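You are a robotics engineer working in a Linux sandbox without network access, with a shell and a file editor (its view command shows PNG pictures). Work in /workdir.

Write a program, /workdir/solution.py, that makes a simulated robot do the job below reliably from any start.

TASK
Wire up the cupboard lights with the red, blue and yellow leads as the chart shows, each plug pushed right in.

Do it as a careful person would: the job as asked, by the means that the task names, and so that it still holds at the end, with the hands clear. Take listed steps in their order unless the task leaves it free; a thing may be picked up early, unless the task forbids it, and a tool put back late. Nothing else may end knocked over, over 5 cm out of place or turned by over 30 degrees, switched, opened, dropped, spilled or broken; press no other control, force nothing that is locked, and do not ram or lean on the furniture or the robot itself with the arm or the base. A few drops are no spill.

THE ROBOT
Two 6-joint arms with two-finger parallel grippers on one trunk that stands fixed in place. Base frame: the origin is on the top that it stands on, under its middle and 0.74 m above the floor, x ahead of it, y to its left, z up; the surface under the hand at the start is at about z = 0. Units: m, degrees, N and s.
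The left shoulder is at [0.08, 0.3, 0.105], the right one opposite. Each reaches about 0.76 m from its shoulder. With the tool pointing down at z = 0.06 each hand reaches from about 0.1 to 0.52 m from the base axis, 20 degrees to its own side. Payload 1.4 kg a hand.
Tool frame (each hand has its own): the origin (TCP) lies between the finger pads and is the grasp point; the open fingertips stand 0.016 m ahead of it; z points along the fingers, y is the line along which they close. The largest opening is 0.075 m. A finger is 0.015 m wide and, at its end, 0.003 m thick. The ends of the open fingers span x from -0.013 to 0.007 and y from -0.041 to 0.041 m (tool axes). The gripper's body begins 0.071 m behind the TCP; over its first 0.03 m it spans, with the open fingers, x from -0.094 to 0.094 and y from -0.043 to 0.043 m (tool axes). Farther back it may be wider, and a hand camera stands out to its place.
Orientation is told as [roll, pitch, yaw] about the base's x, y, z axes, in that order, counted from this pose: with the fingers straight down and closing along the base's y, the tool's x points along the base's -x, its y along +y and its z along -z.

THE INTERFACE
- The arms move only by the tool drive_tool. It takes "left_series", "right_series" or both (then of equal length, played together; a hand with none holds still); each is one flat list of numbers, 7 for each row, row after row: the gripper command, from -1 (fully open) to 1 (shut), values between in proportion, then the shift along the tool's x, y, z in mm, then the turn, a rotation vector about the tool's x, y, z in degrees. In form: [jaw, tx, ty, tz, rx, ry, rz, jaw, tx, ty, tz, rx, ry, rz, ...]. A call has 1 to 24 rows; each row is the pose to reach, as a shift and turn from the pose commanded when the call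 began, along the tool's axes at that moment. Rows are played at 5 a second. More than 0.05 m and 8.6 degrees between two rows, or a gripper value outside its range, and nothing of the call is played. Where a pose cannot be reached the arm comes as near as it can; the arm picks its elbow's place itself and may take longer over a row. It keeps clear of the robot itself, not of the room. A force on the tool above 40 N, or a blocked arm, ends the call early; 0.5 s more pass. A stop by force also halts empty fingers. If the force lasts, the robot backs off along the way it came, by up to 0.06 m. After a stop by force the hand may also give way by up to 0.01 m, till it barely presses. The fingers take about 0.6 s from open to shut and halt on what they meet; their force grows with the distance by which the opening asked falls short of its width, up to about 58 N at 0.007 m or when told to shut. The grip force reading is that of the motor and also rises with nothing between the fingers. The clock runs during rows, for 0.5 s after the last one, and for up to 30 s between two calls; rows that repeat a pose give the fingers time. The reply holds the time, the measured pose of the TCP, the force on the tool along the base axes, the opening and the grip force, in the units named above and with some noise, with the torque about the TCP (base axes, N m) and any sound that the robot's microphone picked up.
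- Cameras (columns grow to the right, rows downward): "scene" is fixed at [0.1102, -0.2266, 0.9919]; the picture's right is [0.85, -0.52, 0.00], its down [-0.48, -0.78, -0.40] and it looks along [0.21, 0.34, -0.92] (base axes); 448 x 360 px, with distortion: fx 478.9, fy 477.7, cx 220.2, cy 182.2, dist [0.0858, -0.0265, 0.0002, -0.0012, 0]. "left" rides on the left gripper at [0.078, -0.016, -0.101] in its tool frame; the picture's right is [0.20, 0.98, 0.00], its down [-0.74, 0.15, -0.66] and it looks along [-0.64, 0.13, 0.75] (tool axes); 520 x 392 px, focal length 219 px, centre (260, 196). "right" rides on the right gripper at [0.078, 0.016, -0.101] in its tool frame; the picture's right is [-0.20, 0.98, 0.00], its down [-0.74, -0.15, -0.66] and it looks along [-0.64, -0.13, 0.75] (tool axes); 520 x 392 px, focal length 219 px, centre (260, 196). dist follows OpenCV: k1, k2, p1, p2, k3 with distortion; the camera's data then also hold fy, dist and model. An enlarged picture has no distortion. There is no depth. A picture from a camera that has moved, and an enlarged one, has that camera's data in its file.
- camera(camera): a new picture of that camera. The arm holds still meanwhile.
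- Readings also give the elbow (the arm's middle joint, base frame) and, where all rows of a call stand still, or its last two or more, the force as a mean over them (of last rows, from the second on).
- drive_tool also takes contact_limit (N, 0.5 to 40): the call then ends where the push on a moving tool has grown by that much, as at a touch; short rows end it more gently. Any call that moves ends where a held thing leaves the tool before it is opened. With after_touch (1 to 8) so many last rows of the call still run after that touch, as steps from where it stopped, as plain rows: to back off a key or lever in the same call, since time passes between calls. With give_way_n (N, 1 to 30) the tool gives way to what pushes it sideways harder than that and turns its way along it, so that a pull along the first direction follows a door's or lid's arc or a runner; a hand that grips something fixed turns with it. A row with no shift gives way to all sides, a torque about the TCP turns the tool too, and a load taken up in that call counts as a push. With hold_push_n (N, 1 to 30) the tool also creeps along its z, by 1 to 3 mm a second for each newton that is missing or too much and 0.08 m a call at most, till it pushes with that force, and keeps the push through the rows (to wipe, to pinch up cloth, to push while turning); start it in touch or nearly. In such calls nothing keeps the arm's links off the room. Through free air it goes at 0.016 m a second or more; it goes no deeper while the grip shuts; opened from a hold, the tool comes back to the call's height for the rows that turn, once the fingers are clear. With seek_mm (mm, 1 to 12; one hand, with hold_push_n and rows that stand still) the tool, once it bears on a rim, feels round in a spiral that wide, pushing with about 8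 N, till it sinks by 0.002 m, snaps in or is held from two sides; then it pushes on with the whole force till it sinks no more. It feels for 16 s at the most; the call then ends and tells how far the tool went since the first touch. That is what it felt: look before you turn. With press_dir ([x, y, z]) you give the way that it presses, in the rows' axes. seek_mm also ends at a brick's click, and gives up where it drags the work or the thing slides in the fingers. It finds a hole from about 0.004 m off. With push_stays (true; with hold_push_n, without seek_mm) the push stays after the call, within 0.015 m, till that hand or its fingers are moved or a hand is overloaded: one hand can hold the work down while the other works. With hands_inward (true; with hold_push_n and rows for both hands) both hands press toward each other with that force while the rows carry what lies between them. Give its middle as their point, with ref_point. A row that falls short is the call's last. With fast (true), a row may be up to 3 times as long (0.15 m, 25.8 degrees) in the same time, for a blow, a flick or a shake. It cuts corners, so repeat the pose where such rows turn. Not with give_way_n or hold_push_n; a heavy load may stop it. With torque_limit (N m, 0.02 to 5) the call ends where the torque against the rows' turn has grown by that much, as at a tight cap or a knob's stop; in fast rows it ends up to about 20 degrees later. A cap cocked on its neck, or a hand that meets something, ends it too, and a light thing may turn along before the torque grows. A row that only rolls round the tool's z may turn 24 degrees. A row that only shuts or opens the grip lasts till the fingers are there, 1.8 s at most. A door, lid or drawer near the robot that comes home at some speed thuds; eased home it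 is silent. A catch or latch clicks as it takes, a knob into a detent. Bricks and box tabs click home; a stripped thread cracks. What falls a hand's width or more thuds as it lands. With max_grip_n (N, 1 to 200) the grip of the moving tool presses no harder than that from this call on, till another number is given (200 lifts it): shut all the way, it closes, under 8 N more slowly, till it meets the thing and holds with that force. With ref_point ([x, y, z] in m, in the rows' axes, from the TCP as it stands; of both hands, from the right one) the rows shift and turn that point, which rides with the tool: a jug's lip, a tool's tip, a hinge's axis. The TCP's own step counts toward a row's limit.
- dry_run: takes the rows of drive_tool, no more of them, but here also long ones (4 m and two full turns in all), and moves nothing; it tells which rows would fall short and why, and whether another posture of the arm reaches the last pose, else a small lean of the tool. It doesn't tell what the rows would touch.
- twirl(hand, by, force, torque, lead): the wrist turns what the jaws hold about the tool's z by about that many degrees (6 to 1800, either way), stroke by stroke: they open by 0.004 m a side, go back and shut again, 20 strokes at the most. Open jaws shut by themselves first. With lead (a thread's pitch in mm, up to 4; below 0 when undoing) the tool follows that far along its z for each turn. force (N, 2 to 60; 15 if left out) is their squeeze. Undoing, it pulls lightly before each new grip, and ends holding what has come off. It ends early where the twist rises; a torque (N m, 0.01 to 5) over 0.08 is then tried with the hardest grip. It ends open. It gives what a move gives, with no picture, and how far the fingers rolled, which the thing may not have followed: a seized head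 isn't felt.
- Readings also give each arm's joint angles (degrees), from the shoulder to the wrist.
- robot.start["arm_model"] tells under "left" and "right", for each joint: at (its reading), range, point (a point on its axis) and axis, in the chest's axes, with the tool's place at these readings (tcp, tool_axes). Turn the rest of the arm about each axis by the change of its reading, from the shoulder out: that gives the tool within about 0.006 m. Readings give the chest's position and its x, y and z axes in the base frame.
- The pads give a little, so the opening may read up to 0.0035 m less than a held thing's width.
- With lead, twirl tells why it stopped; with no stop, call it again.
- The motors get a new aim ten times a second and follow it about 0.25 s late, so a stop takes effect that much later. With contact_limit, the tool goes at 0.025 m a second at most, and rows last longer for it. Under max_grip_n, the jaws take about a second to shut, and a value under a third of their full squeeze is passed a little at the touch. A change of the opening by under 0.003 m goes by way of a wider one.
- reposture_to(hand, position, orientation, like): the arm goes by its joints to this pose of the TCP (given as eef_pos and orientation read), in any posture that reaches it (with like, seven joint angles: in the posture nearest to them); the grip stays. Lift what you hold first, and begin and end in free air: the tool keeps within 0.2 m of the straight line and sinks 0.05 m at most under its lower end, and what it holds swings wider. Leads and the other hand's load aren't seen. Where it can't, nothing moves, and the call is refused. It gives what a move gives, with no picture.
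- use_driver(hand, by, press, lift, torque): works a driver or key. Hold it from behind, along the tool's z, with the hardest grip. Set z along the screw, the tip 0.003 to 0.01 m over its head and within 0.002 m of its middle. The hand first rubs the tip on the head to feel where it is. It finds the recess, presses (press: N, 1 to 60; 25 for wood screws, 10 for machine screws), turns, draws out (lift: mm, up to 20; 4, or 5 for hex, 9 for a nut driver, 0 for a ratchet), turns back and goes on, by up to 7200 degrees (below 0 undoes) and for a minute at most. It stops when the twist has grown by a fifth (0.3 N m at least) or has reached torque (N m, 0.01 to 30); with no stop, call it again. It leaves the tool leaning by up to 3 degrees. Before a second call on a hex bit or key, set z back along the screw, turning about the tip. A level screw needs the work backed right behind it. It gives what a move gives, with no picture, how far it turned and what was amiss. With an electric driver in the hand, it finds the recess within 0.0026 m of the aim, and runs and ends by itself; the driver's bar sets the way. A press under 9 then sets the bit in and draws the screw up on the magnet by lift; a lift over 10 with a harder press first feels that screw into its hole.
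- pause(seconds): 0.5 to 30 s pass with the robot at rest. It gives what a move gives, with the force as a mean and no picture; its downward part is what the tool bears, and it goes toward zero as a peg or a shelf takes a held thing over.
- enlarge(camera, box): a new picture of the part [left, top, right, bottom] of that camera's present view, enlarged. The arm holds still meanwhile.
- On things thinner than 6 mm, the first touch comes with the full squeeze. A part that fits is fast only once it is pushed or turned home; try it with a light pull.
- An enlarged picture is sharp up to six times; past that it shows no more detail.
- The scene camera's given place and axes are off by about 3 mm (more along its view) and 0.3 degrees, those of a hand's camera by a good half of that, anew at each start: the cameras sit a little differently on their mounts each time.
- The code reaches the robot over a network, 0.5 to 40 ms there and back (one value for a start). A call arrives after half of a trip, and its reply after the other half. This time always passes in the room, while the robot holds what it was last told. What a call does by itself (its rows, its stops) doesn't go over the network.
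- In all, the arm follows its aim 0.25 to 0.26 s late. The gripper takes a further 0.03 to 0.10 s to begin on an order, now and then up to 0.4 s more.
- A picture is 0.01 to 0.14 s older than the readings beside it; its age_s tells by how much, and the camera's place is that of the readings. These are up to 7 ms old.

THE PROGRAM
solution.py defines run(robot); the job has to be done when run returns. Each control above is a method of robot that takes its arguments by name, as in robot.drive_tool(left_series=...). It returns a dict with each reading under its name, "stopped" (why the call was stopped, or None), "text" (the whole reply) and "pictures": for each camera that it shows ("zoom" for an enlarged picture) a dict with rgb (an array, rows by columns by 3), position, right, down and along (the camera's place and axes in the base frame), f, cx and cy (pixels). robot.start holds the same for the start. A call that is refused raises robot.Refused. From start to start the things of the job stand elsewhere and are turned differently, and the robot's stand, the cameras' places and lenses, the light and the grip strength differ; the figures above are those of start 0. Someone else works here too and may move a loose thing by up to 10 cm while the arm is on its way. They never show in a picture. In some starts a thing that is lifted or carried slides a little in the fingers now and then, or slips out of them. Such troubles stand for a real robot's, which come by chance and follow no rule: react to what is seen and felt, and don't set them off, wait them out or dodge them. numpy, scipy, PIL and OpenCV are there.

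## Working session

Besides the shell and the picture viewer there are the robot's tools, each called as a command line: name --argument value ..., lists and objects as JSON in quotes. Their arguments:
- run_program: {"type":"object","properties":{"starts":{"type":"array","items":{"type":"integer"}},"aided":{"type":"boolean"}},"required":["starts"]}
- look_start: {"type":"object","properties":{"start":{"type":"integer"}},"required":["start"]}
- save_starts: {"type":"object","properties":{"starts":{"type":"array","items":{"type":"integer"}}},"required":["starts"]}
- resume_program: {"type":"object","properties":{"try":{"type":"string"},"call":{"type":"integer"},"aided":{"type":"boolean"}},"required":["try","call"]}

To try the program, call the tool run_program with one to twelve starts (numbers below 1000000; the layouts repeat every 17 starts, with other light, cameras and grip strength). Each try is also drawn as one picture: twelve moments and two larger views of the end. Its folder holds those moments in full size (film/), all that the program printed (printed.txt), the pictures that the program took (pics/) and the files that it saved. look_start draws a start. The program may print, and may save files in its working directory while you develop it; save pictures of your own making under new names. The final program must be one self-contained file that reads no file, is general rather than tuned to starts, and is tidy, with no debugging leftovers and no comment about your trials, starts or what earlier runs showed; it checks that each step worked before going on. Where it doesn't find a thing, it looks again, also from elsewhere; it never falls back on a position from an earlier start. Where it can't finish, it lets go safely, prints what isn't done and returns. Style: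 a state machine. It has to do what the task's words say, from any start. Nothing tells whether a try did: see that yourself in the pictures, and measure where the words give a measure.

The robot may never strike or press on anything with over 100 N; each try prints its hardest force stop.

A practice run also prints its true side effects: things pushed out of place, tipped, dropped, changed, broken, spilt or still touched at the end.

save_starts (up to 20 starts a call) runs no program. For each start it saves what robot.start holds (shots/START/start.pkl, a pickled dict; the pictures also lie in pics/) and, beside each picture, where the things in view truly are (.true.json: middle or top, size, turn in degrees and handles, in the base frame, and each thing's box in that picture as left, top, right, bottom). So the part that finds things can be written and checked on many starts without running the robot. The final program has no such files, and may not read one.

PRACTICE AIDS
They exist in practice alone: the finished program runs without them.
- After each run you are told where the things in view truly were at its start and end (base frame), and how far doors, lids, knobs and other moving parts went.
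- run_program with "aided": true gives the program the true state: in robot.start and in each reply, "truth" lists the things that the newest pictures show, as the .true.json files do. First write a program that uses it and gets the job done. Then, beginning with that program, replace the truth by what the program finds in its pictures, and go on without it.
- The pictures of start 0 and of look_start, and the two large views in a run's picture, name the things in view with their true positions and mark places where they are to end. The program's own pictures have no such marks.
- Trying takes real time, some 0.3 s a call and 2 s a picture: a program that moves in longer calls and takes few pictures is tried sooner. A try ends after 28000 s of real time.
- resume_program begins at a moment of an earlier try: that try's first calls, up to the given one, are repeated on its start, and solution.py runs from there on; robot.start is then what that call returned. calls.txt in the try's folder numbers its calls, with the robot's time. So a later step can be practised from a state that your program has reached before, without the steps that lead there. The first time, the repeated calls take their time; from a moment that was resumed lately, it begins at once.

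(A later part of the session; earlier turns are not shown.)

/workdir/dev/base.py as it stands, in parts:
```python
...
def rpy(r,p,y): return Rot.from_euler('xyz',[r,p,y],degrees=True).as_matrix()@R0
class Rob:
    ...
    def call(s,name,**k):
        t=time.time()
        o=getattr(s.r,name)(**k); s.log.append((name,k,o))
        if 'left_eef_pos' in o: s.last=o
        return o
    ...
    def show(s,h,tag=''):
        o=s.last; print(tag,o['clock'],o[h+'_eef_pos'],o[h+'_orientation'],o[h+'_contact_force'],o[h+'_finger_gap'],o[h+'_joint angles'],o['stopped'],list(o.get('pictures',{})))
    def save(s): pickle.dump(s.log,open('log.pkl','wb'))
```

```bash
cd /workdir; ls runs/003_start0 runs/003_start0/pics; head -c 1800 runs/003_start0/printed.txt; cat runs/003_start0/calls.txt | head -30
cat > dev/grid.py <<'EOF'
import sys,cv2,numpy as np,glob
def grid(files,out,cols=3,rot=True,scale=1):
    ims=[]
    for f in files:
        im=cv2.imread(f)
        if rot: im=im[::-1,::-1].copy()
        im=cv2.resize(im,(int(520*scale),int(392*scale)),interpolation=cv2.INTER_CUBIC if scale>1 else cv2.INTER_AREA)
        cv2.putText(im,f.split('/')[-1][:-4],(4,16),0,0.55,(0,255,0),1); ims.append(im)
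    while len(ims)%cols: ims.append(ims[0]*0)
    cv2.imwrite(out,np.vstack([np.hstack(ims[i:i+cols]) for i in range(0,len(ims),cols)]))
if __name__=='__main__':
    grid(sys.argv[3:],'v/g.png',int(sys.argv[1]),True,float(sys.argv[2]))
EOF
python3 dev/grid.py 4 1 $(ls runs/003_start0/pics/*zoom*.png)
```

```text
runs/003_start0:
calls.txt
film
film.png
log.pkl
pics
printed.txt
solution.py

runs/003_start0/pics:
000_left.json
000_left.png
000_right.json
000_right.png
000_scene.json
000_scene.png
001_zoom.json
001_zoom.png
002_zoom.json
002_zoom.png
003_zoom.json
003_zoom.png
004_zoom.json
004_zoom.png
007_zoom.json
007_zoom.png
009_zoom.json
009_zoom.png
011_zoom.json
011_zoom.png
014_zoom.json
014_zoom.png
018_zoom.json
018_zoom.png
020_zoom.json
020_zoom.png
023_zoom.json
023_zoom.png
025_zoom.json
025_zoom.png
026_scene.json
026_scene.png
027_zoom.json
027_zoom.png
3.02 times; it has an f, cx and cy of its own
{'position': array([0.3219, 0.2791, 0.2177]), 'right': array([-0.2064,  0.9785, -0.0092]), 'down': array([0.7459, 0.1635, 0.6456]), 'along': array([ 0.6333,  0.1263, -0.7635]), 'f': 660.2, 'cx': 275.1, 'cy': 379.9, 'age_s': 0.05, 'rgb': (392, 520, 3)}
{'position': array([0.322 , 0.279 , 0.2176]), 'right': array([-0.2063,  0.9785, -0.0093]), 'down': array([0.7459, 0.1635, 0.6456]), 'along': array([ 0.6333,  0.1261, -0.7635]), 'f': 218.9, 'cx': 260.0, 'cy': 196.0, 'age_s': 0.046, 'rgb': (392, 520, 3)}
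{'position': array([0.322 , 0.279 , 0.2176]), 'right': array([-0.2062,  0.9785, -0.0094]), 'down': array([0.7459, 0.1634, 0.6457]), 'along': array([ 0.6334,  0.126 , -0.7635]), 'f': 1897.5, 'cx': 346.7, 'cy': 854.7, 'age_s': 0.053, 'rgb': (392, 520, 3)}
clock: 1.1
left_eef_pos: [0.3975, 0.2943, 0.1526]
left_orientation: [-0.7, -0.6, 0.2]
left_contact_force: [-5.8, -0.4, -2.4]
left_moment: [0.01, -0.04, 0.0]
left_finger_gap: 0.075
left_grasp_force: 0.2
left_joint angles: [0.5, 25.1, 0.0, 67.4, 86.9, 89.3, 0.7]
left_elbow: [0.1921, 0.299, 0.3439]
left hand out of reach, approached as far as the arm can: row 2 (row 2: joint 4 at its end (1 is at the shoulder); short by 0.014 m and 0.0 degrees)
right_eef_pos: [0.3982, -0.2943, 0.1221]
right_orientation: [0.7, 1.1, -0.3]
right_contact_force: [-0.9, 0.3, -0.6]
right_moment: [0.05, 0.0, 0.02]
right_finger_gap: 0.075
right_grasp_force: 0.0
right_joint angles: [0.5, 25.9, 0.0, 73.6, 81.6, 89.2, 0.7]
right_elbow: [0.195, -0.299, 0.343]
left joints allow a turn about the tool's z of: [120.0, -120.0]
chest position: [0.0, -0.0001, 0.1051]
chest axes: [[1.0, 0.0, 0.0], [0.0, 1.0, 0.0], [0.0, 0.0, 1.0]]
 1.1 [0.3975, 0.2943, 0.1526] [-0.7, -0.6, 0.2] [-5.8, -0.4, -2.4] 0.075 [0.5, 25.1, 0.0, 61 0.0 s enlarge
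2 0.1 s enlarge
3 0.1 s enlarge
4 0.1 s enlarge
5 1.1 s drive_tool
6 2.0 s drive_tool
7 2.0 s enlarge
8 3.2 s drive_tool
9 3.2 s enlarge
10 4.1 s drive_tool
11 4.2 s enlarge
12 5.3 s drive_tool
13 5.3 s enlarge
14 6.7 s drive_tool
15 7.6 s drive_tool
16 8.7 s drive_tool
17 8.8 s enlarge
18 9.7 s drive_tool
19 9.7 s enlarge
20 10.7 s drive_tool
21 10.7 s enlarge
22 11.6 s drive_tool
23 11.7 s enlarge
24 11.7 s camera
25 11.7 s enlarge
```

View /workdir/v/g.png

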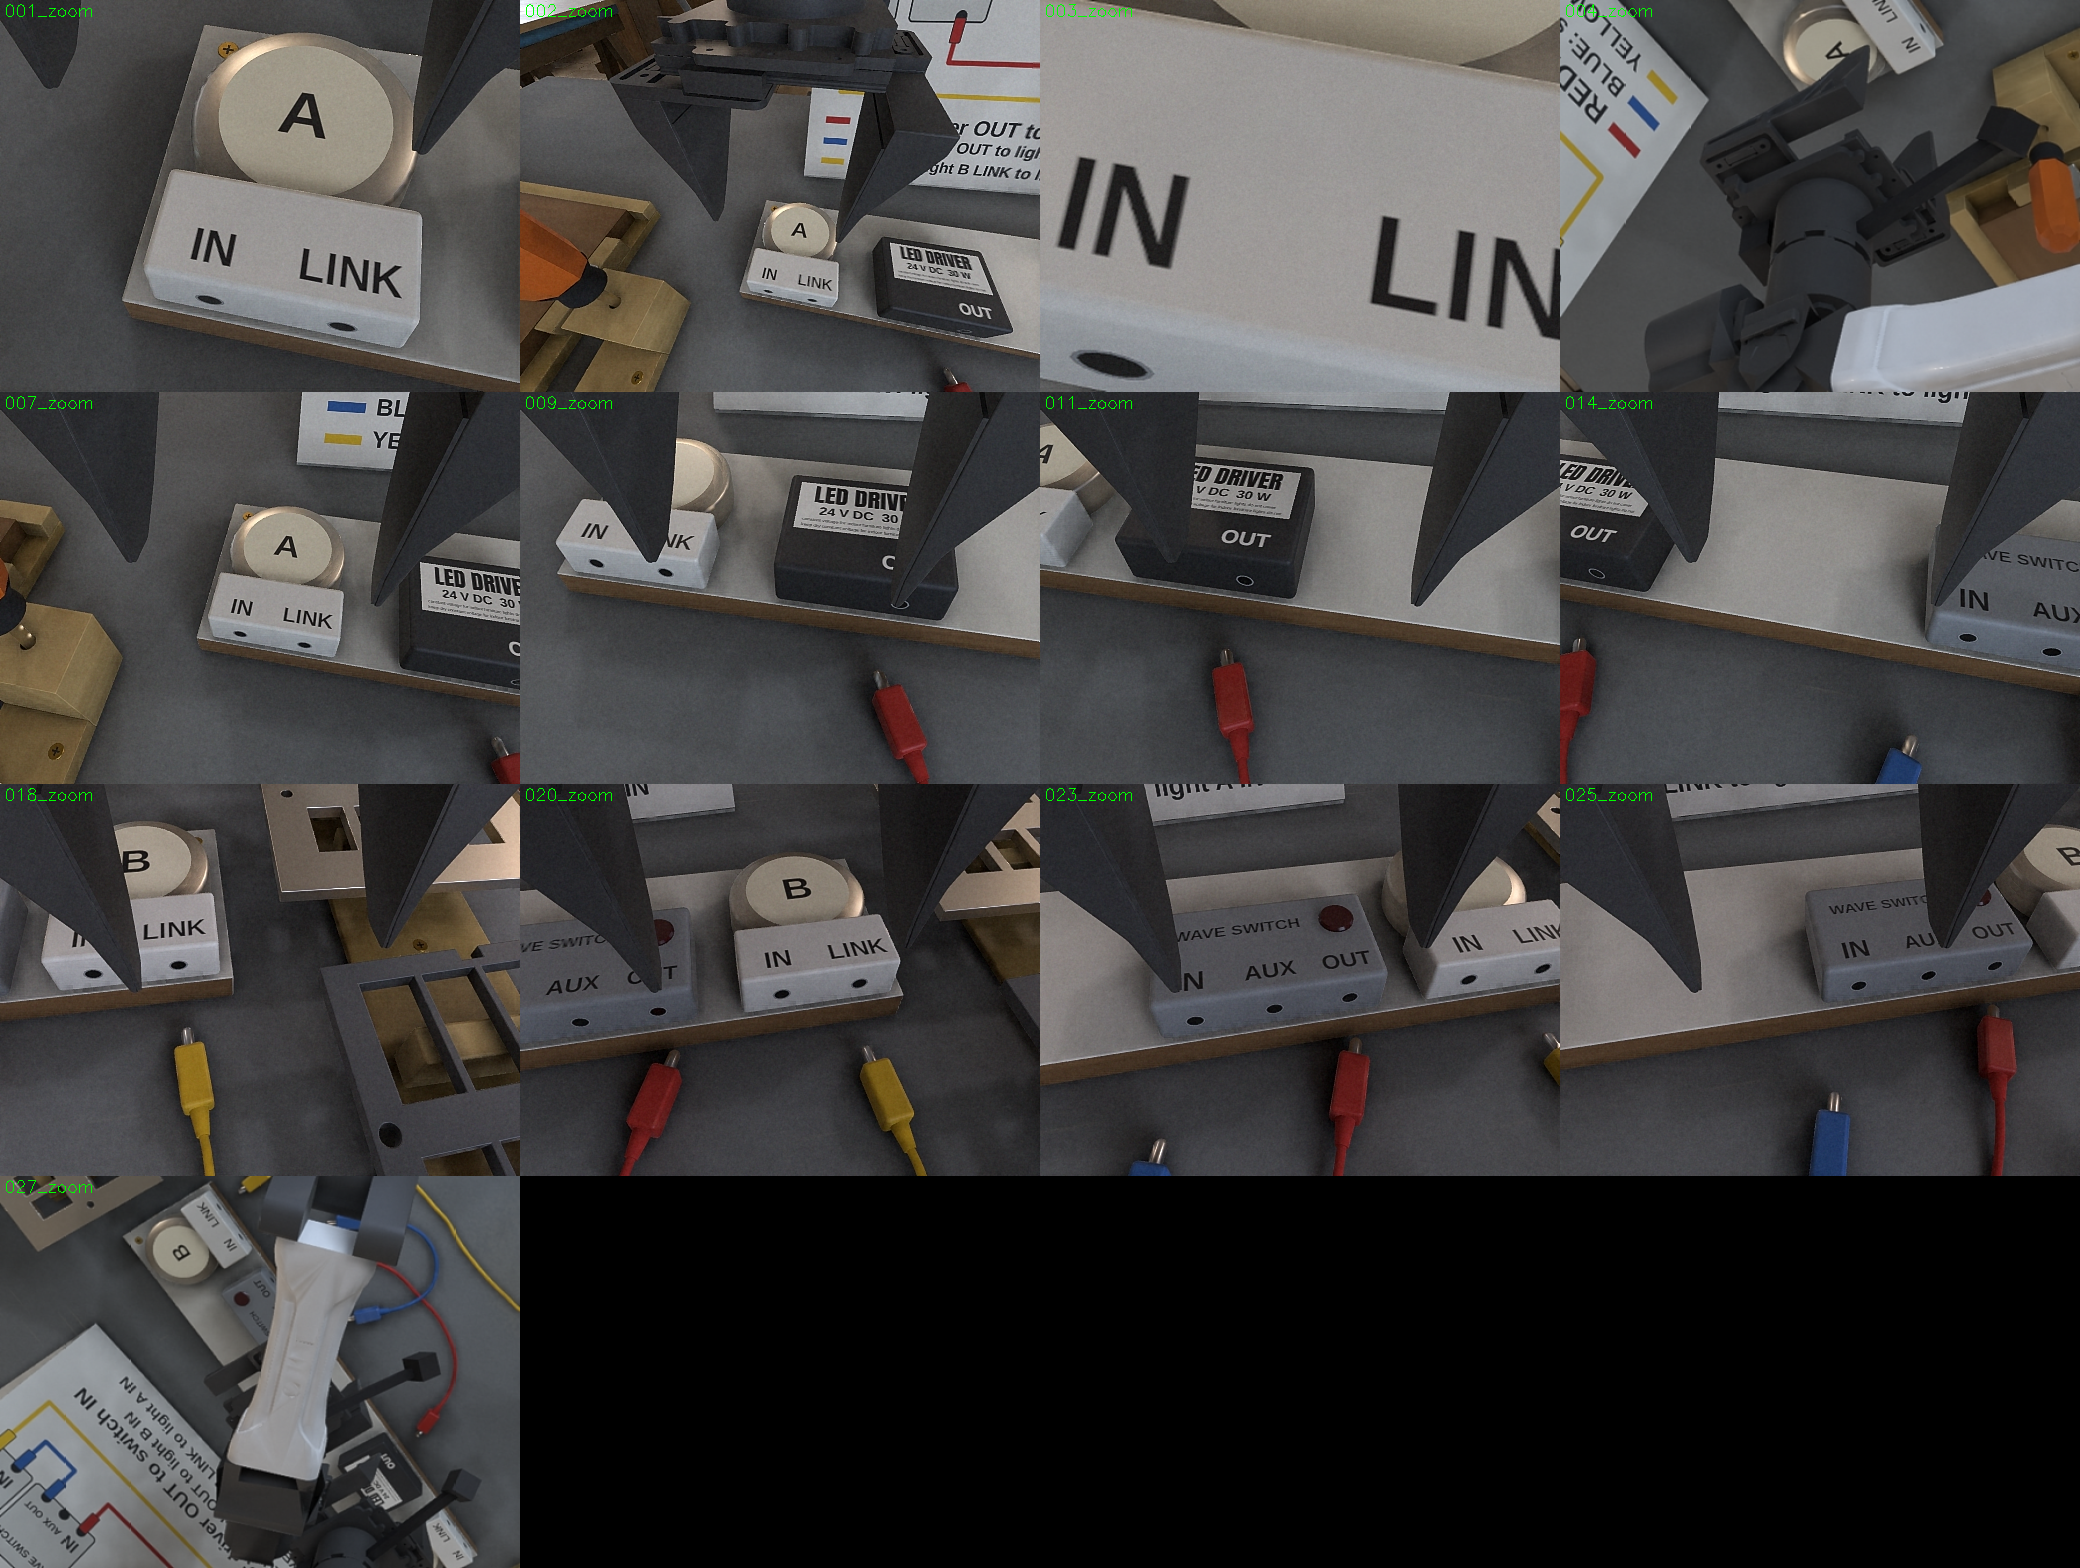

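```bash
cd /workdir; cat > dev/kin.py <<'EOF'
import numpy as np
from scipy.spatial.transform import Rotation as Rot
class Kin:
    def __init__(s,start,h):
        m=start['arm_model'][h]; s.idx=[0,1,3,4,5,6]
        s.at=np.array(m['at'])[s.idx]; s.rng=np.array(m['range'])[s.idx]
        c=np.array(start['chest position'])
        s.pt=np.array(m['point'])[s.idx]+c; s.ax=np.array(m['axis'])[s.idx]; s.ax/=np.linalg.norm(s.ax,axis=1)[:,None]
        s.p0=np.array(m['tcp'])+c; s.R0=Rot.from_matrix(np.array(m['tool_axes']).T).as_matrix()
    def fk(s,q,jac=False):
        R=np.eye(3); t=np.zeros(3); P=[];A=[]
        for i in range(6):
            P.append(R@s.pt[i]+t); A.append(R@s.ax[i])
            Ri=Rot.from_rotvec(s.ax[i]*np.radians(q[i]-s.at[i])).as_matrix()
            t=t+R@(s.pt[i]-Ri@s.pt[i]); R=R@Ri
        p=R@s.p0+t; Rt=R@s.R0
        if not jac: return p,Rt
        P=np.array(P);A=np.array(A)
        return p,Rt,np.vstack([np.cross(A,p-P).T,A.T])
    def ik(s,p,R,q=None):
        q=s.at.copy() if q is None else np.array(q,float)
        for _ in range(60):
            pp,RR,J=s.fk(q,True)
            e=np.r_[p-pp,Rot.from_matrix(R@RR.T).as_rotvec()]
            dq=np.degrees(np.linalg.solve(J.T@J+1e-6*np.eye(6),J.T@e))
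            q+=dq*min(1,15/max(1e-9,abs(dq).max()))
            if abs(dq).max()<1e-4: break
        return q
    def margin(s,q): return min((q-s.rng[:,0]).min(),(s.rng[:,1]-q).min())
EOF
cat > /tmp/t.py <<'EOF'
import sys; sys.path.insert(0,'dev')
from kin import *; from base import *
np.set_printoptions(precision=2,suppress=True,linewidth=160)
log=pickle.load(open('runs/003_start0/log.pkl','rb')); st=log[0][2]
K={h:Kin(st,h) for h in('left','right')}
for n,k,o in log:
    if n=='drive_tool':
        h=[a for a in k][0].split('_')[0]
        q=np.array(o[h+'_joint angles'])[K[h].idx]; p,R=K[h].fk(q)
        print(h,(p-o[h+'_eef_pos'])*1000,Rot.from_matrix(R@rpy(*o[h+'_orientation']).T).as_rotvec(degrees=True))
print(log[1][2].keys(), log[5][2].keys())
k=K['left']
for pitch in (0,-15,-30):
  print('pitch',pitch)
  for z in (0.02,0.1,0.15,0.2,0.25):
    for y in (0.3,0.15,0.0,-0.1):
        print(z,y,[ '%d'%k.margin(k.ik(np.array([x,y,z]),rpy(0,pitch,0))) for x in (0.15,0.2,0.25,0.3,0.35,0.4,0.45,0.5)],end=' ')
    print()
EOF
python3 /tmp/t.py | sed "s/'//g"
```

```text
left [0.32 0.06 0.06] [-0.01  0.01 -0.  ]
left [-0.19 -0.42 -0.03] [-0.03  0.03 -0.1 ]
left [-0.46  0.23 -0.13] [ 0.05  0.04 -0.  ]
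left [ 0.09 -0.25  0.14] [-0.07 -0.08  0.  ]
left [ 0.07 -0.18  0.37] [-0.02 -0.09  0.  ]
left [-0.13 -0.63  0.14] [ 0.  -0.  -0.1]
right [-0.21  0.22  0.01] [-0.01  0.01 -0.1 ]
right [ 0.1  -0.37 -0.07] [-0.08 -0.07 -0.01]
right [-0.42  0.24  0.03] [-0.07  0.08 -0.01]
right [-0.13 -0.07 -0.21] [-0.03  0.09 -0.01]
right [-0.18 -0.36 -0.19] [-0.03  0.09  0.  ]
dict_keys([stopped, text, 3.02 times; it has an f, cx and cy of its own, truth, pictures]) dict_keys([stopped, text, clock, left_eef_pos, left_orientation, left_contact_force, left_moment, left_finger_gap, left_grasp_force, left_joint angles, left_elbow, left hand out of reach, approached as far as the arm can, right_eef_pos, right_orientation, right_contact_force, right_moment, right_finger_gap, right_grasp_force, right_joint angles, right_elbow, "left joints allow a turn about the tools z of", chest position, chest axes, truth, pictures])
pitch 0
0.02 0.3 [24, 33, 37, 36, 34, 29, 23, 12] 0.02 0.15 [36, 37, 36, 34, 31, 26, 18, 2] 0.02 0.0 [34, 32, 30, 26, 20, 11, -10, 2] 0.02 -0.1 [24, 22, 17, 10, 0, -3, -7, 4] 
0.1 0.3 [9, 14, 17, 18, 16, 12, 5, -14] 0.1 0.15 [16, 17, 18, 17, 14, 9, 0, -12] 0.1 0.0 [16, 15, 13, 9, 2, -18, -6, -8] 0.1 -0.1 [7, 4, -2, -7, -12, -15, -3, -5] 
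0.15 0.3 [-1, 3, 6, 6, 5, 0, -9, -18] 0.15 0.15 [4, 6, 6, 5, 2, -3, -19, -17] 0.15 0.0 [5, 3, 1, -3, -17, -12, -13, -14] 0.15 -0.1 [-5, -11, -26, -16, -19, -23, -9, -10] 
0.2 0.3 [-11, -7, -4, -4, -7, -13, -25, -22] 0.2 0.15 [-6, -4, -4, -6, -10, -26, -24, -21] 0.2 0.0 [-6, -8, -13, -24, -32, -18, -19, -18] 0.2 -0.1 [-26, -31, -20, -24, -27, -14, -15, -16] 
0.25 0.3 [-21, -18, -16, -17, -22, -33, -29, -26] 0.25 0.15 [-17, -16, -17, -21, -42, -31, -28, -25] 0.25 0.0 [-22, -27, -34, -37, -23, -24, -24, -22] 0.25 -0.1 [-35, -24, -28, -31, -19, -19, -20, -19] 
pitch -15
0.02 0.3 [18, 23, 31, 40, 51, 49, 45, 39] 0.02 0.15 [30, 35, 41, 49, 48, 45, 41, 34] 0.02 0.0 [38, 40, 40, 39, 37, 32, 25, 2] 0.02 -0.1 [29, 29, 28, 25, 20, 5, 7, 3] 
0.1 0.3 [12, 21, 27, 31, 32, 31, 28, 22] 0.1 0.15 [19, 24, 28, 30, 30, 28, 24, 16] 0.1 0.0 [20, 22, 23, 22, 19, 14, 0, 5] 0.1 -0.1 [12, 12, 10, 6, -14, -2, -5, 6] 
0.15 0.3 [4, 11, 16, 20, 21, 20, 16, 8] 0.15 0.15 [8, 13, 17, 18, 18, 16, 11, -3] 0.15 0.0 [9, 10, 11, 10, 7, -1, -1, -1] 0.15 -0.1 [0, -1, -4, -19, -8, -10, -13, 0] 
0.2 0.3 [-4, 1, 6, 8, 9, 7, 2, -12] 0.2 0.15 [-1, 2, 5, 7, 6, 3, -5, -11] 0.2 0.0 [-2, -1, -1, -3, -11, -21, -7, -7] 0.2 -0.1 [-21, -21, -25, -13, -15, -18, -4, -5] 
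0.25 0.3 [-14, -8, -4, -2, -3, -7, -19, -16] 0.25 0.15 [-12, -8, -6, -5, -7, -16, -18, -15] 0.25 0.0 [-17, -16, -19, -25, -27, -13, -13, -13] 0.25 -0.1 [-27, -31, -18, -21, -23, -10, -10, -10] 
pitch -30
0.02 0.3 [13, 14, 19, 26, 35, 46, 58, 64] 0.02 0.15 [26, 27, 31, 37, 46, 55, 63, 59] 0.02 0.0 [37, 46, 50, 52, 52, 51, 48, 43] 0.02 -0.1 [31, 35, 37, 38, 38, 35, 27, 17] 
0.1 0.3 [15, 27, 36, 42, 48, 50, 50, 47] 0.1 0.15 [20, 30, 37, 43, 46, 47, 46, 42] 0.1 0.0 [23, 28, 32, 34, 35, 34, 31, 24] 0.1 -0.1 [14, 18, 20, 21, 20, 13, 9, 7] 
0.15 0.3 [9, 19, 27, 33, 37, 39, 38, 35] 0.15 0.15 [9, 19, 26, 31, 34, 35, 34, 30] 0.15 0.0 [11, 16, 20, 23, 24, 23, 18, -1] 0.15 -0.1 [2, 6, 8, 7, 2, 3, 1, 0] 
0.2 0.3 [2, 10, 17, 23, 26, 27, 26, 23] 0.2 0.15 [0, 8, 15, 20, 23, 24, 22, 16] 0.2 0.0 [0, 4, 8, 11, 11, 8, -7, 5] 0.2 -0.1 [-13, -10, -12, -16, -2, -4, -6, 7] 
0.25 0.3 [-5, 1, 7, 12, 14, 15, 13, 6] 0.25 0.15 [-11, -2, 4, 9, 11, 11, 7, -4] 0.25 0.0 [-13, -8, -5, -4, -8, -14, 0, 0] 0.25 -0.1 [-35, -21, -24, -9, -11, -12, 1, 1] 
```

```bash
cd /workdir; cat > dev/e2.py <<'EOF'
def run(robot):
    b=Rob(robot)
    def rp(h,p,o):
        try:
            r=b.call('reposture_to',hand=h,position=p,orientation=o,like=b.last[h+'_joint angles'])
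        except robot.Refused as e:
            print('refused',p,o,e); return False
        b.show(h,str((p,o))); return True
    def shots(h):
        b.call('camera',camera=h)
        b.call('enlarge',camera=h,box=[60,0,260,150])
        b.call('enlarge',camera=h,box=[260,0,460,150])
        b.call('enlarge',camera=h,box=[160,10,360,160])
    for h,s,ys in (('left',1,(0.27,0.2,0.1,0.0)),('right',-1,(-0.18,-0.11,-0.04,0.05))):
        for y in ys:
            for x,z,pi,ya in ((0.42,0.10,-8,0),(0.40,0.07,-20,12),(0.36,0.13,-5,-12)):
                if y>0.25 and ya<0: ya=10
                if rp(h,[x,y,z],[0,pi,ya]): shots(h)
        rp(h,[0.3,s*0.1,0.06],[0,0,0])
        print(b.last['text'])
        for ax in range(3):
            for sg in (1,-1,-1,1):
                for i in range(6):
                    d=[0,0,0]; d[ax]=1.5*sg
                    b.call('drive_tool',**{h+'_series':[-1,*d,0,0,0]})
        rp(h,[0.22,s*0.15,0.15],[0,0,0]); b.call('camera',camera=h)
        rp(h,[0.25,s*0.27,0.15],[0,0,0]); b.call('camera',camera=h)
    b.save()
EOF
cat dev/base.py dev/e2.py > solution.py
```

```text
(no output)
```

run_program --starts '[3]' --aided true

```text
start 3: the program ran to its end; ended at 133 s after 258 calls; force stops 1, the hardest at 40 N; side effects: none; picture: runs/004_start3/film.png
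truly, at the start (base frame, m): red link lead middle [0.207, 0.022, 0.003]; red plug middle [0.246, 0.142, 0.007], turned -148.0 degrees; red plug middle [0.285, -0.079, 0.007], turned 147.0 degrees; blue link lead middle [0.269, 0.006, 0.003]; blue plug middle [0.313, 0.067, 0.007], turned -130.0 degrees; blue plug middle [0.335, -0.034, 0.007], turned 150.0 degrees; yellow link lead middle [0.194, 0.085, 0.002]; yellow plug middle [0.32, 0.318, 0.007], turned -149.0 degrees; yellow plug middle [0.253, -0.171, 0.007], turned 137.0 degrees; steel face plate middle [0.472, -0.297, 0.04], turned -92.0 degrees; orange cross screwdriver middle [0.341, 0.395, 0.093], turned 0.0 degrees; grid frame middle [0.297, -0.297, 0.04], turned -88.0 degrees; brown fuse carrier middle [0.457, -0.421, 0.016], turned -90.0 degrees; red fuse carrier middle [0.457, -0.465, 0.016], turned -90.0 degrees; brown fuse carrier middle [0.513, -0.465, 0.016], turned -90.0 degrees; white fuse module middle [0.302, -0.528, 0.018], turned -85.0 degrees
truly, at the end (base frame, m): red link lead middle [0.207, 0.022, 0.003]; red plug middle [0.246, 0.142, 0.007], turned -148.0 degrees; red plug middle [0.285, -0.079, 0.007], turned 147.0 degrees; blue link lead middle [0.269, 0.006, 0.003]; blue plug middle [0.313, 0.067, 0.007], turned -130.0 degrees; blue plug middle [0.335, -0.034, 0.007], turned 150.0 degrees; yellow link lead middle [0.194, 0.085, 0.002]; yellow plug middle [0.32, 0.318, 0.007], turned -149.0 degrees; yellow plug middle [0.253, -0.171, 0.007], turned 137.0 degrees; grid frame middle [0.297, -0.297, 0.04], turned -88.0 degrees; hinge screw middle [0.24, 0.395, 0.018], turned 0.0 degrees; hinge screw middle [0.28, 0.395, 0.018], turned 0.0 degrees; steel face plate middle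 [0.472, -0.297, 0.04], turned -92.0 degrees; blue switch module middle [0.225, -0.528, 0.02], turned -94.0 degrees; white fuse module middle [0.302, -0.528, 0.018], turned -85.0 degrees; red fuse carrier middle [0.513, -0.421, 0.016], turned -90.0 degrees
.0, 67.8, 73.5, 92.8, 27.3] None []
([0.4, -0.11, 0.07], [0, -20, 12]) 71.8 [0.3922, -0.1119, 0.0649] [0.2, -17.0, 10.9] [4.9, 2.8, 0.8] 0.0749 [29.8, 19.2, 0.0, 95.2, 49.4, 95.2, 18.1] None []
([0.36, -0.11, 0.13], [0, -5, -12]) 72.9 [0.3695, -0.1072, 0.1344] [1.8, -8.8, -9.4] [-4.9, -2.6, -1.0] 0.0749 [29.5, 20.9, 0.0, 76.7, 74.4, 94.1, 38.5] None []
([0.42, -0.04, 0.1], [0, -8, 0]) 74.0 [0.4186, -0.0383, 0.1049] [1.0, -8.3, -1.2] [-6.5, -3.4, -3.1] 0.0749 [34.3, 43.5, 0.0, 48.2, 80.9, 94.0, 35.2] None []
([0.4, -0.04, 0.07], [0, -20, 12]) 75.4 [0.3995, -0.0444, 0.0741] [-0.6, -12.4, 6.8] [-6.0, -4.1, -1.1] 0.0749 [36.7, 33.7, 0.0, 71.3, 64.5, 96.7, 29.4] stopped (right hand): the force on the tool passed its limit at 40 N (the readings are from after the stop); the commanded pose is now the measured one []
([0.36, -0.04, 0.13], [0, -5, -12]) 76.3 [0.3699, -0.0391, 0.1193] [0.0, -6.3, -9.6] [1.1, 0.6, -0.8] 0.0749 [37.5, 34.0, 0.0, 60.8, 81.0, 94.6, 46.9] None []
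refused [0.42, 0.05, 0.1] [0, -8, 0] it found no way there; nothing moved
([0.4, 0.05, 0.07], [0, -20, 12]) 77.3 [0.3815, 0.0464, 0.0643] [-0.1, -15.8, 10.6] [-6.5, -5.1, -2.5] 0.0749 [47.4, 43.6, 0.0, 57.4, 66.3, 99.4, 35.7] None []
refused [0.36, 0.05, 0.13] [0, -5, -12] it found no way there; nothing moved
([0.3, -0.1, 0.06], [0, 0, 0]) 78.7 [0.3069, -0.0977, 0.0562] [0.1, -0.9, -0.6] [2.7, 1.3, -0.2] 0.0749 [35.0, 18.9, 0.0, 98.1, 62.3, 90.4, 35.6] None []
clock: 78.7
left_eef_pos: [0.2544, 0.2691, 0.1498]
left_orientation: [0.2, -0.4, 0.5]
left_contact_force: [0.5, -0.2, -0.3]
left_moment: [-0.01, 0.01, 0.01]
left_finger_gap: 0.0749
left_grasp_force: 0.0
left_joint angles: [7.5, -7.1, 0.0, 105.5, 81.2, 90.3, 8.0]
left_elbow: [0.0479, 0.302, 0.367]
right_eef_pos: [0.3069, -0.0977, 0.0562]
right_orientation: [0.1, -0.9, -0.6]
right_contact_force: [2.7, 1.3, -0.2]
right_moment: [0.06, -0.05, -0.07]
right_finger_gap: 0.0749
right_grasp_force: 0.0
right_joint angles: [35.0, 18.9, 0.0, 98.1, 62.3, 90.4, 35.6]
right_elbow: [0.1459, -0.2399, 0.3551]
chest position: [-0.0, -0.0, 0.105]
chest axes: [[1.0, -0.0001, 0.0], [0.0001, 1.0, 0.0], [0.0, 0.0, 1.0]]
stops so far: 1, the hardest at 40 N
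([0.22, -0.15, 0.15], [0, 0, 0]) 132.3 [0.2293, -0.146, 0.1549] [1.7, -2.9, 0.5] [1.2, -1.1, 2.3] 0.0749 [36.1, -4.6, 0.0, 101.8, 79.5, 90.3, 35.5] None []
([0.25, -0.27, 0.15], [0, 0, 0]) 133.4 [0.2557, -0.2668, 0.1508] [-0.1, -0.9, -2.3] [2.2, -0.1, 0.9] 0.0749 [7.7, -7.1, 0.0, 105.3, 81.0, 90.3, 9.9] None []
```

```bash
cd /workdir; cut -c1-230 runs/004*/printed.txt
```

```text
([0.42, 0.27, 0.1], [0, -8, 0]) 0.8 [0.4132, 0.2704, 0.0935] [-0.3, -4.5, -0.8] [7.0, 0.8, 1.3] 0.0749 [4.4, 23.9, 0.0, 82.1, 69.5, 90.0, 3.5] None []
([0.4, 0.27, 0.07], [0, -20, 12]) 2.0 [0.3924, 0.2711, 0.0666] [0.5, -16.8, 10.3] [3.8, 0.2, 1.5] 0.0749 [5.4, 9.1, 0.0, 107.5, 47.3, 95.0, 15.2] None []
([0.36, 0.27, 0.13], [0, -5, 10]) 3.0 [0.3713, 0.2682, 0.1329] [-0.2, -9.1, 10.4] [-5.1, -0.9, -1.4] 0.0749 [4.9, 10.0, 0.0, 91.0, 70.2, 92.2, 15.1] None []
([0.42, 0.2, 0.1], [0, -8, 0]) 4.0 [0.4126, 0.2008, 0.0977] [0.1, -6.8, 0.2] [-6.4, 1.8, -3.6] 0.0749 [14.8, 24.3, 0.0, 80.4, 68.8, 91.9, 14.9] None []
([0.4, 0.2, 0.07], [0, -20, 12]) 5.2 [0.3938, 0.2024, 0.0677] [1.1, -17.2, 10.1] [4.8, -0.3, 1.8] 0.0749 [17.3, 12.4, 0.0, 103.2, 49.5, 98.8, 26.4] None []
([0.36, 0.2, 0.13], [0, -5, -12]) 6.2 [0.3712, 0.2006, 0.1332] [0.4, -8.9, -9.0] [-3.6, 1.8, -1.5] 0.0749 [17.5, 13.5, 0.0, 86.7, 71.1, 91.7, 8.3] None []
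([0.42, 0.1, 0.1], [0, -8, 0]) 7.3 [0.4163, 0.0999, 0.0993] [-0.6, -7.2, -2.4] [-5.3, 3.0, -3.2] 0.0749 [27.7, 34.1, 0.0, 65.2, 73.9, 92.6, 25.2] None []
([0.4, 0.1, 0.07], [0, -20, 12]) 8.4 [0.3926, 0.1027, 0.0651] [1.6, -17.0, 9.9] [4.5, -1.7, 1.0] 0.0749 [31.8, 22.4, 0.0, 90.4, 55.4, 102.4, 40.7] None []
([0.36, 0.1, 0.13], [0, -5, -12]) 9.5 [0.3713, 0.0977, 0.1363] [-0.4, -9.1, -9.0] [-4.8, 3.7, -1.6] 0.0749 [31.8, 23.6, 0.0, 72.6, 75.3, 93.1, 22.5] None []
refused [0.42, 0.0, 0.1] [0, -8, 0] it found no way there; nothing moved
([0.4, 0.0, 0.07], [0, -20, 12]) 10.5 [0.3856, 0.0044, 0.0658] [1.9, -16.7, 7.5] [-3.6, 4.8, -1.6] 0.0749 [43.3, 36.3, 0.0, 69.1, 65.4, 104.1, 49.9] None []
refused [0.36, 0.0, 0.13] [0, -5, -12] it found no way there; nothing moved
([0.3, 0.1, 0.06], [0, 0, 0]) 11.8 [0.3031, 0.1012, 0.0552] [1.7, -0.3, 1.5] [3.1, -3.5, -0.1] 0.0749 [35.3, 19.0, 0.0, 98.2, 63.5, 91.5, 36.9] None []
clock: 11.8
left_eef_pos: [0.3031, 0.1012, 0.0552]
left_orientation: [1.7, -0.3, 1.5]
left_contact_force: [3.1, -3.5, -0.1]
left_moment: [0.05, -0.04, 0.06]
left_finger_gap: 0.0749
left_grasp_force: 0.0
left_joint angles: [35.3, 19.0, 0.0, 98.2, 63.5, 91.5, 36.9]
left_elbow: [0.147, 0.239, 0.355]
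right_eef_pos: [0.3987, -0.2952, 0.1266]
right_orientation: [0.6, 1.3, -0.2]
right_contact_force: [-0.5, 0.0, 0.5]
right_moment: [0.01, 0.0, 0.0]
right_finger_gap: 0.0749
right_grasp_force: 0.0
right_joint angles: [0.4, 26.4, 0.0, 71.9, 83.1, 89.4, 0.6]
right_elbow: [0.1969, -0.299, 0.342]
chest position: [-0.0, -0.0, 0.105]
chest axes: [[1.0, 0.0, 0.0], [0.0, 1.0, 0.0], [0.0, 0.0, 1.0]]
([0.22, 0.15, 0.15], [0, 0, 0]) 65.4 [0.229, 0.1475, 0.1552] [-1.4, -2.7, -0.2] [0.0, 1.6, 1.5] 0.0749 [35.9, -4.6, 0.0, 101.7, 79.8, 90.4, 35.7] None []
([0.25, 0.27, 0.15], [0, 0, 0]) 66.5 [0.255, 0.2671, 0.1503] [0.1, -0.6, 2.3] [3.9, -1.3, 2.0] 0.0749 [7.6, -7.1, 0.0, 105.4, 81.1, 90.2, 9.9] None []
([0.42, -0.18, 0.1], [0, -8, 0]) 67.4 [0.4132, -0.1759, 0.1068] [0.8, -7.1, 2.8] [-0.6, 0.9, 1.2] 0.0749 [18.1, 25.8, 0.0, 76.2, 71.0, 91.1, 15.2] None []
([0.4, -0.18, 0.07], [0, -20, 12]) 68.5 [0.3924, -0.1821, 0.0666] [0.8, -17.1, 10.4] [4.1, 2.1, 0.8] 0.0749 [19.3, 12.6, 0.0, 103.4, 47.1, 91.8, 8.6] None []
([0.36, -0.18, 0.13], [0, -5, -12]) 69.6 [0.3694, -0.1775, 0.133] [2.0, -8.4, -9.5] [-4.7, -2.1, -1.1] 0.0749 [19.1, 14.1, 0.0, 86.1, 71.5, 92.3, 28.3] None []
([0.42, -0.11, 0.1], [0, -8, 0]) 70.7 [0.4132, -0.1098, 0.099] [0.4, -6.8, -0.9] [-6.5, -3.4, -2.8] 0.0749 [26.6, 32.5, 0.0, 67.8, 73.5, 92.8, 27.3] None []
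([0.4, -0.11, 0.07], [0, -20, 12]) 71.8 [0.3922, -0.1119, 0.0649] [0.2, -17.0, 10.9] [4.9, 2.8, 0.8] 0.0749 [29.8, 19.2, 0.0, 95.2, 49.4, 95.2, 18.1] None []
([0.36, -0.11, 0.13], [0, -5, -12]) 72.9 [0.3695, -0.1072, 0.1344] [1.8, -8.8, -9.4] [-4.9, -2.6, -1.0] 0.0749 [29.5, 20.9, 0.0, 76.7, 74.4, 94.1, 38.5] None []
([0.42, -0.04, 0.1], [0, -8, 0]) 74.0 [0.4186, -0.0383, 0.1049] [1.0, -8.3, -1.2] [-6.5, -3.4, -3.1] 0.0749 [34.3, 43.5, 0.0, 48.2, 80.9, 94.0, 35.2] None []
([0.4, -0.04, 0.07], [0, -20, 12]) 75.4 [0.3995, -0.0444, 0.0741] [-0.6, -12.4, 6.8] [-6.0, -4.1, -1.1] 0.0749 [36.7, 33.7, 0.0, 71.3, 64.5, 96.7, 29.4] stopped (right hand): the force on the tool passed its limit at 40 N (the rea
([0.36, -0.04, 0.13], [0, -5, -12]) 76.3 [0.3699, -0.0391, 0.1193] [0.0, -6.3, -9.6] [1.1, 0.6, -0.8] 0.0749 [37.5, 34.0, 0.0, 60.8, 81.0, 94.6, 46.9] None []
refused [0.42, 0.05, 0.1] [0, -8, 0] it found no way there; nothing moved
([0.4, 0.05, 0.07], [0, -20, 12]) 77.3 [0.3815, 0.0464, 0.0643] [-0.1, -15.8, 10.6] [-6.5, -5.1, -2.5] 0.0749 [47.4, 43.6, 0.0, 57.4, 66.3, 99.4, 35.7] None []
refused [0.36, 0.05, 0.13] [0, -5, -12] it found no way there; nothing moved
([0.3, -0.1, 0.06], [0, 0, 0]) 78.7 [0.3069, -0.0977, 0.0562] [0.1, -0.9, -0.6] [2.7, 1.3, -0.2] 0.0749 [35.0, 18.9, 0.0, 98.1, 62.3, 90.4, 35.6] None []
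clock: 78.7
left_eef_pos: [0.2544, 0.2691, 0.1498]
left_orientation: [0.2, -0.4, 0.5]
left_contact_force: [0.5, -0.2, -0.3]
left_moment: [-0.01, 0.01, 0.01]
left_finger_gap: 0.0749
left_grasp_force: 0.0
left_joint angles: [7.5, -7.1, 0.0, 105.5, 81.2, 90.3, 8.0]
left_elbow: [0.0479, 0.302, 0.367]
right_eef_pos: [0.3069, -0.0977, 0.0562]
right_orientation: [0.1, -0.9, -0.6]
right_contact_force: [2.7, 1.3, -0.2]
right_moment: [0.06, -0.05, -0.07]
right_finger_gap: 0.0749
right_grasp_force: 0.0
right_joint angles: [35.0, 18.9, 0.0, 98.1, 62.3, 90.4, 35.6]
right_elbow: [0.1459, -0.2399, 0.3551]
chest position: [-0.0, -0.0, 0.105]
chest axes: [[1.0, -0.0001, 0.0], [0.0001, 1.0, 0.0], [0.0, 0.0, 1.0]]
stops so far: 1, the hardest at 40 N
([0.22, -0.15, 0.15], [0, 0, 0]) 132.3 [0.2293, -0.146, 0.1549] [1.7, -2.9, 0.5] [1.2, -1.1, 2.3] 0.0749 [36.1, -4.6, 0.0, 101.8, 79.5, 90.3, 35.5] None []
([0.25, -0.27, 0.15], [0, 0, 0]) 133.4 [0.2557, -0.2668, 0.1508] [-0.1, -0.9, -2.3] [2.2, -0.1, 0.9] 0.0749 [7.7, -7.1, 0.0, 105.3, 81.0, 90.3, 9.9] None []
```

```bash
cd /workdir; cat > /tmp/t.py <<'EOF'
import sys; sys.path.insert(0,'dev')
from kin import *; from base import *
np.set_printoptions(precision=1,suppress=True,linewidth=200,formatter={'float':lambda x:'%5.1f'%x})
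log=pickle.load(open('runs/004_start3/log.pkl','rb')); st=log[0][2]
K={h:Kin(st,h) for h in('left','right')}
i=0
for n,k,o in log:
    if n=='reposture_to':
        h=k['hand']; cp=np.array(k['position']); cR=rpy(*k['orientation'])
    elif n=='drive_tool':
        r=np.array(k[h+'_series']); cp=cp+cR@r[1:4]/1000; i+=1
        if h=='right' or i%2: continue
    else: continue
    q=np.array(o[h+'_joint angles'])[K[h].idx]; qc=K[h].ik(cp,cR,q)
    print(n[:2],h[0],(cp*1000).round(1),(o[h+'_eef_pos']-cp)*1000,'q-qc',q-qc,'F',np.array(o[h+'_contact_force']))
EOF
python3 /tmp/t.py
```

```text
re l [420.0 270.0 100.0] [ -6.8   0.4  -6.5] q-qc [ -0.1   1.8  -0.9   2.5  -0.6  -1.0] F [  7.0   0.8   1.3]
re l [400.0 270.0  70.0] [ -7.6   1.1  -3.4] q-qc [ -0.4   1.2  -1.0   2.8  -1.0  -1.6] F [  3.8   0.2   1.5]
re l [360.0 270.0 130.0] [ 11.3  -1.8   2.9] q-qc [  0.6  -1.3   0.6  -3.3   1.0   0.8] F [ -5.1  -0.9  -1.4]
re l [420.0 200.0 100.0] [ -7.4   0.8  -2.3] q-qc [  0.1  -0.6   1.5   0.4  -0.1   0.3] F [ -6.4   1.8  -3.6]
re l [400.0 200.0  70.0] [ -6.2   2.4  -2.3] q-qc [ -0.3   1.1  -1.2   2.7  -0.9  -1.7] F [  4.8  -0.3   1.8]
re l [360.0 200.0 130.0] [ 11.2   0.6   3.2] q-qc [ -0.4  -1.2   0.6  -3.1   1.2   2.4] F [ -3.6   1.8  -1.5]
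re l [420.0 100.0 100.0] [ -3.7  -0.1  -0.7] q-qc [ -0.0  -0.4   0.8  -0.1  -1.1  -2.3] F [ -5.3   3.0  -3.2]
re l [400.0 100.0  70.0] [ -7.4   2.7  -4.9] q-qc [ -0.2   1.3  -1.0   2.6  -1.4  -1.5] F [  4.5  -1.7   1.0]
re l [360.0 100.0 130.0] [ 11.3  -2.3   6.3] q-qc [ -0.3  -1.3   0.3  -2.8   1.4   2.5] F [ -4.8   3.7  -1.6]
re l [400.0   0.0  70.0] [-14.4   4.4  -4.2] q-qc [  0.3  -0.2   1.1   1.7  -2.2  -3.4] F [ -3.6   4.8  -1.6]
re l [300.0 100.0  60.0] [  3.1   1.2  -4.8] q-qc [  0.1   1.0  -0.4   0.1   1.5   1.8] F [  3.1  -3.5  -0.1]
dr l [297.0 100.0  60.0] [  2.0   0.3  -4.3] q-qc [ -0.0   1.3  -0.6   0.2   0.5   0.6] F [  4.9  -1.8   0.5]
dr l [294.0 100.0  60.0] [  2.4   1.6  -4.1] q-qc [ -0.2   1.4  -0.7   0.4   0.5   0.3] F [  4.7  -2.8   1.1]
dr l [291.0 100.0  60.0] [  3.0   2.0  -3.4] q-qc [ -0.3   1.4  -0.8   0.6   0.5  -0.0] F [  5.6  -2.2   1.0]
dr l [294.0 100.0  60.0] [  0.0   2.1  -3.3] q-qc [ -0.0   0.8  -0.2   0.4   0.5   0.3] F [  2.9  -1.6   0.3]
dr l [297.0 100.0  60.0] [ -2.7   2.8  -3.5] q-qc [  0.1   0.4   0.5   0.2   0.5   0.6] F [ -0.8   1.0  -1.3]
dr l [300.0 100.0  60.0] [ -3.6   2.5  -2.3] q-qc [  0.2  -0.2   0.8   0.2   0.5   0.7] F [ -2.5   1.1  -1.2]
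dr l [303.0 100.0  60.0] [ -3.5   1.5  -0.1] q-qc [  0.4  -0.7   0.9  -0.0   0.5   0.6] F [ -4.5   1.8  -0.8]
dr l [306.0 100.0  60.0] [ -3.8   0.2   0.9] q-qc [  0.6  -1.0   1.0  -0.2   0.5   0.8] F [ -5.2   2.0  -2.7]
dr l [309.0 100.0  60.0] [ -2.5  -0.6   1.0] q-qc [  0.5  -0.8   0.8  -0.4   0.5   0.8] F [ -5.3   1.8  -1.9]
dr l [306.0 100.0  60.0] [  0.4  -0.7   1.2] q-qc [  0.2  -0.3   0.1  -0.2   0.5   0.5] F [ -2.2   1.4  -1.5]
dr l [303.0 100.0  60.0] [  3.2  -1.1   1.2] q-qc [  0.0   0.2  -0.6  -0.0   0.5   0.2] F [  1.1  -0.7   0.7]
dr l [300.0 100.0  60.0] [  2.2   0.4  -1.6] q-qc [ -0.1   0.6  -0.5   0.2   0.5   0.1] F [  4.2  -2.1   1.4]
dr l [300.0 103.0  60.0] [  1.8  -1.0  -2.4] q-qc [  0.2   1.0  -0.7   0.3   0.5   0.4] F [  4.2  -3.7   0.4]
dr l [300.0 106.0  60.0] [  0.1  -1.8  -4.0] q-qc [  0.5   1.3  -0.7   0.4   0.5   0.8] F [  5.0  -3.6   0.0]
dr l [300.0 109.0  60.0] [ -0.7  -2.3  -3.8] q-qc [  0.6   1.3  -0.7   0.4   0.5   0.8] F [  5.0  -3.9   0.5]
dr l [300.0 106.0  60.0] [ -1.0   0.7  -4.0] q-qc [  0.2   1.0  -0.2   0.4   0.5   0.4] F [  1.7  -2.3   0.2]
dr l [300.0 103.0  60.0] [ -1.3   3.4  -3.8] q-qc [ -0.1   0.6   0.3   0.3   0.5   0.1] F [  0.1  -0.4  -1.7]
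dr l [300.0 100.0  60.0] [ -1.7   5.3  -3.8] q-qc [ -0.4   0.2   0.7   0.2   0.5  -0.3] F [ -1.9   2.1  -1.5]
dr l [300.0  97.0  60.0] [ -1.3   5.3  -2.7] q-qc [ -0.4  -0.1   0.8   0.0   0.5  -0.6] F [ -1.8   2.6  -2.1]
dr l [300.0  94.0  60.0] [ -2.2   6.0  -2.1] q-qc [ -0.4  -0.5   1.2  -0.1   0.5  -0.5] F [ -3.0   3.4  -1.7]
dr l [300.0  91.0  60.0] [ -0.5   6.3  -0.3] q-qc [ -0.5  -0.9   1.1  -0.2   0.5  -0.6] F [ -3.3   3.6  -1.0]
dr l [300.0  94.0  60.0] [ -0.4   2.7   0.2] q-qc [ -0.1  -0.4   0.5  -0.1   0.5  -0.3] F [ -3.8   2.1  -1.9]
dr l [300.0  97.0  60.0] [  0.8   0.6   0.4] q-qc [  0.0  -0.1  -0.0  -0.1   0.5   0.1] F [  0.9  -0.4   1.1]
dr l [300.0 100.0  60.0] [  0.8  -2.1   0.4] q-qc [  0.4   0.2  -0.5   0.2   0.5   0.5] F [  1.2  -1.3   1.0]
dr l [300.0 100.0  57.0] [  0.2  -1.3   1.9] q-qc [  0.3   0.1  -0.6   0.5   0.5   0.5] F [  0.5  -2.3   1.4]
dr l [300.0 100.0  54.0] [  0.1  -1.3   2.2] q-qc [  0.3  -0.1  -0.5   0.5   0.5   0.5] F [  0.7  -1.9   1.0]
dr l [300.0 100.0  51.0] [  0.6  -1.2   4.1] q-qc [  0.3  -0.2  -0.8   0.8   0.5   0.5] F [  0.6  -2.1   1.7]
dr l [300.0 100.0  54.0] [  0.5  -1.2   1.0] q-qc [  0.3  -0.1  -0.3   0.1   0.5   0.5] F [ -0.6  -1.2   0.1]
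dr l [300.0 100.0  57.0] [  0.4  -1.0  -1.9] q-qc [  0.3   0.1   0.2  -0.5   0.5   0.5] F [ -0.1  -0.7  -0.2]
dr l [300.0 100.0  60.0] [ -1.4   0.3  -4.2] q-qc [  0.2   0.2   0.6  -0.5   0.5   0.5] F [ -1.6   1.2  -1.9]
dr l [300.0 100.0  63.0] [ -1.5   0.4  -4.7] q-qc [  0.3   0.4   0.6  -0.4   0.5   0.5] F [ -1.9   1.1  -1.5]
dr l [300.0 100.0  66.0] [ -1.7   0.8  -5.5] q-qc [  0.2   0.5   0.6  -0.4   0.5   0.5] F [ -2.3   1.2  -1.2]
dr l [300.0 100.0  69.0] [ -1.5   0.7  -5.9] q-qc [  0.2   0.6   0.7  -0.5   0.5   0.5] F [ -2.1   0.0  -2.0]
dr l [300.0 100.0  66.0] [ -1.2   0.6  -3.0] q-qc [  0.2   0.5   0.1   0.1   0.5   0.5] F [ -0.8  -1.8  -0.6]
dr l [300.0 100.0  63.0] [ -0.5  -0.1  -0.4] q-qc [  0.2   0.4  -0.4   0.5   0.5   0.5] F [  2.6  -1.1   0.8]
dr l [300.0 100.0  60.0] [  1.0  -0.7   2.3] q-qc [  0.2   0.2  -0.9   0.8   0.5   0.5] F [  1.7  -1.4   2.0]
re l [220.0 150.0 150.0] [  9.0  -2.5   5.2] q-qc [ -0.4  -0.7  -1.0  -1.4   0.4  -0.6] F [  0.0   1.6   1.5]
re l [250.0 270.0 150.0] [  5.0  -2.9   0.3] q-qc [  0.3   0.6  -0.6  -0.5   0.2   2.6] F [  3.9  -1.3   2.0]
re r [420.0 -180.0 100.0] [ -6.8   4.1   6.8] q-qc [  0.6  -0.5  -0.7   1.9  -1.3  -2.2] F [ -0.6   0.9   1.2]
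re r [400.0 -180.0  70.0] [ -7.6  -2.1  -3.4] q-qc [ -0.5   0.9  -0.7   2.8  -0.9   1.3] F [  4.1   2.1   0.8]
re r [360.0 -180.0 130.0] [  9.4   2.5   3.0] q-qc [ -0.0  -1.4   1.0  -3.6  -0.3  -2.7] F [ -4.7  -2.1  -1.1]
re r [420.0 -110.0 100.0] [ -6.8   0.2  -1.0] q-qc [  0.1  -0.7   1.4   0.3  -0.8   1.0] F [ -6.5  -3.4  -2.8]
re r [400.0 -110.0  70.0] [ -7.8  -1.9  -5.1] q-qc [ -0.1   1.0  -0.6   2.5  -0.8   1.2] F [  4.9   2.8   0.8]
re r [360.0 -110.0 130.0] [  9.5   2.8   4.4] q-qc [  0.3  -1.5   0.9  -3.6   0.8  -2.6] F [ -4.9  -2.6  -1.0]
re r [420.0 -40.0 100.0] [ -1.4   1.7   4.9] q-qc [ -0.0  -1.1   0.7  -0.4  -0.5   1.1] F [ -6.5  -3.4  -3.1]
re r [400.0 -40.0  70.0] [ -0.5  -4.4   4.1] q-qc [ -1.6   6.5 -11.7  12.8  -2.0   4.5] F [ -6.0  -4.1  -1.1]
re r [360.0 -40.0 130.0] [  9.9   0.9 -10.7] q-qc [ -0.2   1.1   0.6  -2.6   0.8  -2.7] F [  1.1   0.6  -0.8]
re r [400.0  50.0  70.0] [-18.5  -3.6  -5.7] q-qc [  0.5  -0.1   1.0   3.0  -1.9   2.5] F [ -6.5  -5.1  -2.5]
re r [300.0 -100.0  60.0] [  6.9   2.3  -3.8] q-qc [ -0.2   0.9  -0.5  -1.1   0.4   0.4] F [  2.7   1.3  -0.2]
re r [220.0 -150.0 150.0] [  9.3   4.0   4.9] q-qc [ -0.2  -0.7  -0.9  -1.7   0.3  -0.8] F [  1.2  -1.1   2.3]
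re r [250.0 -270.0 150.0] [  5.7   3.2   0.8] q-qc [  0.4   0.6  -0.7  -0.6   0.3   2.6] F [  2.2  -0.1   0.9]
```

```bash
cd /workdir; python3 dev/grid.py 5 0.8 $(ls runs/004*/pics/*_{left,right}.png | sort | tail -n +3)
```

```text
(no output)
```

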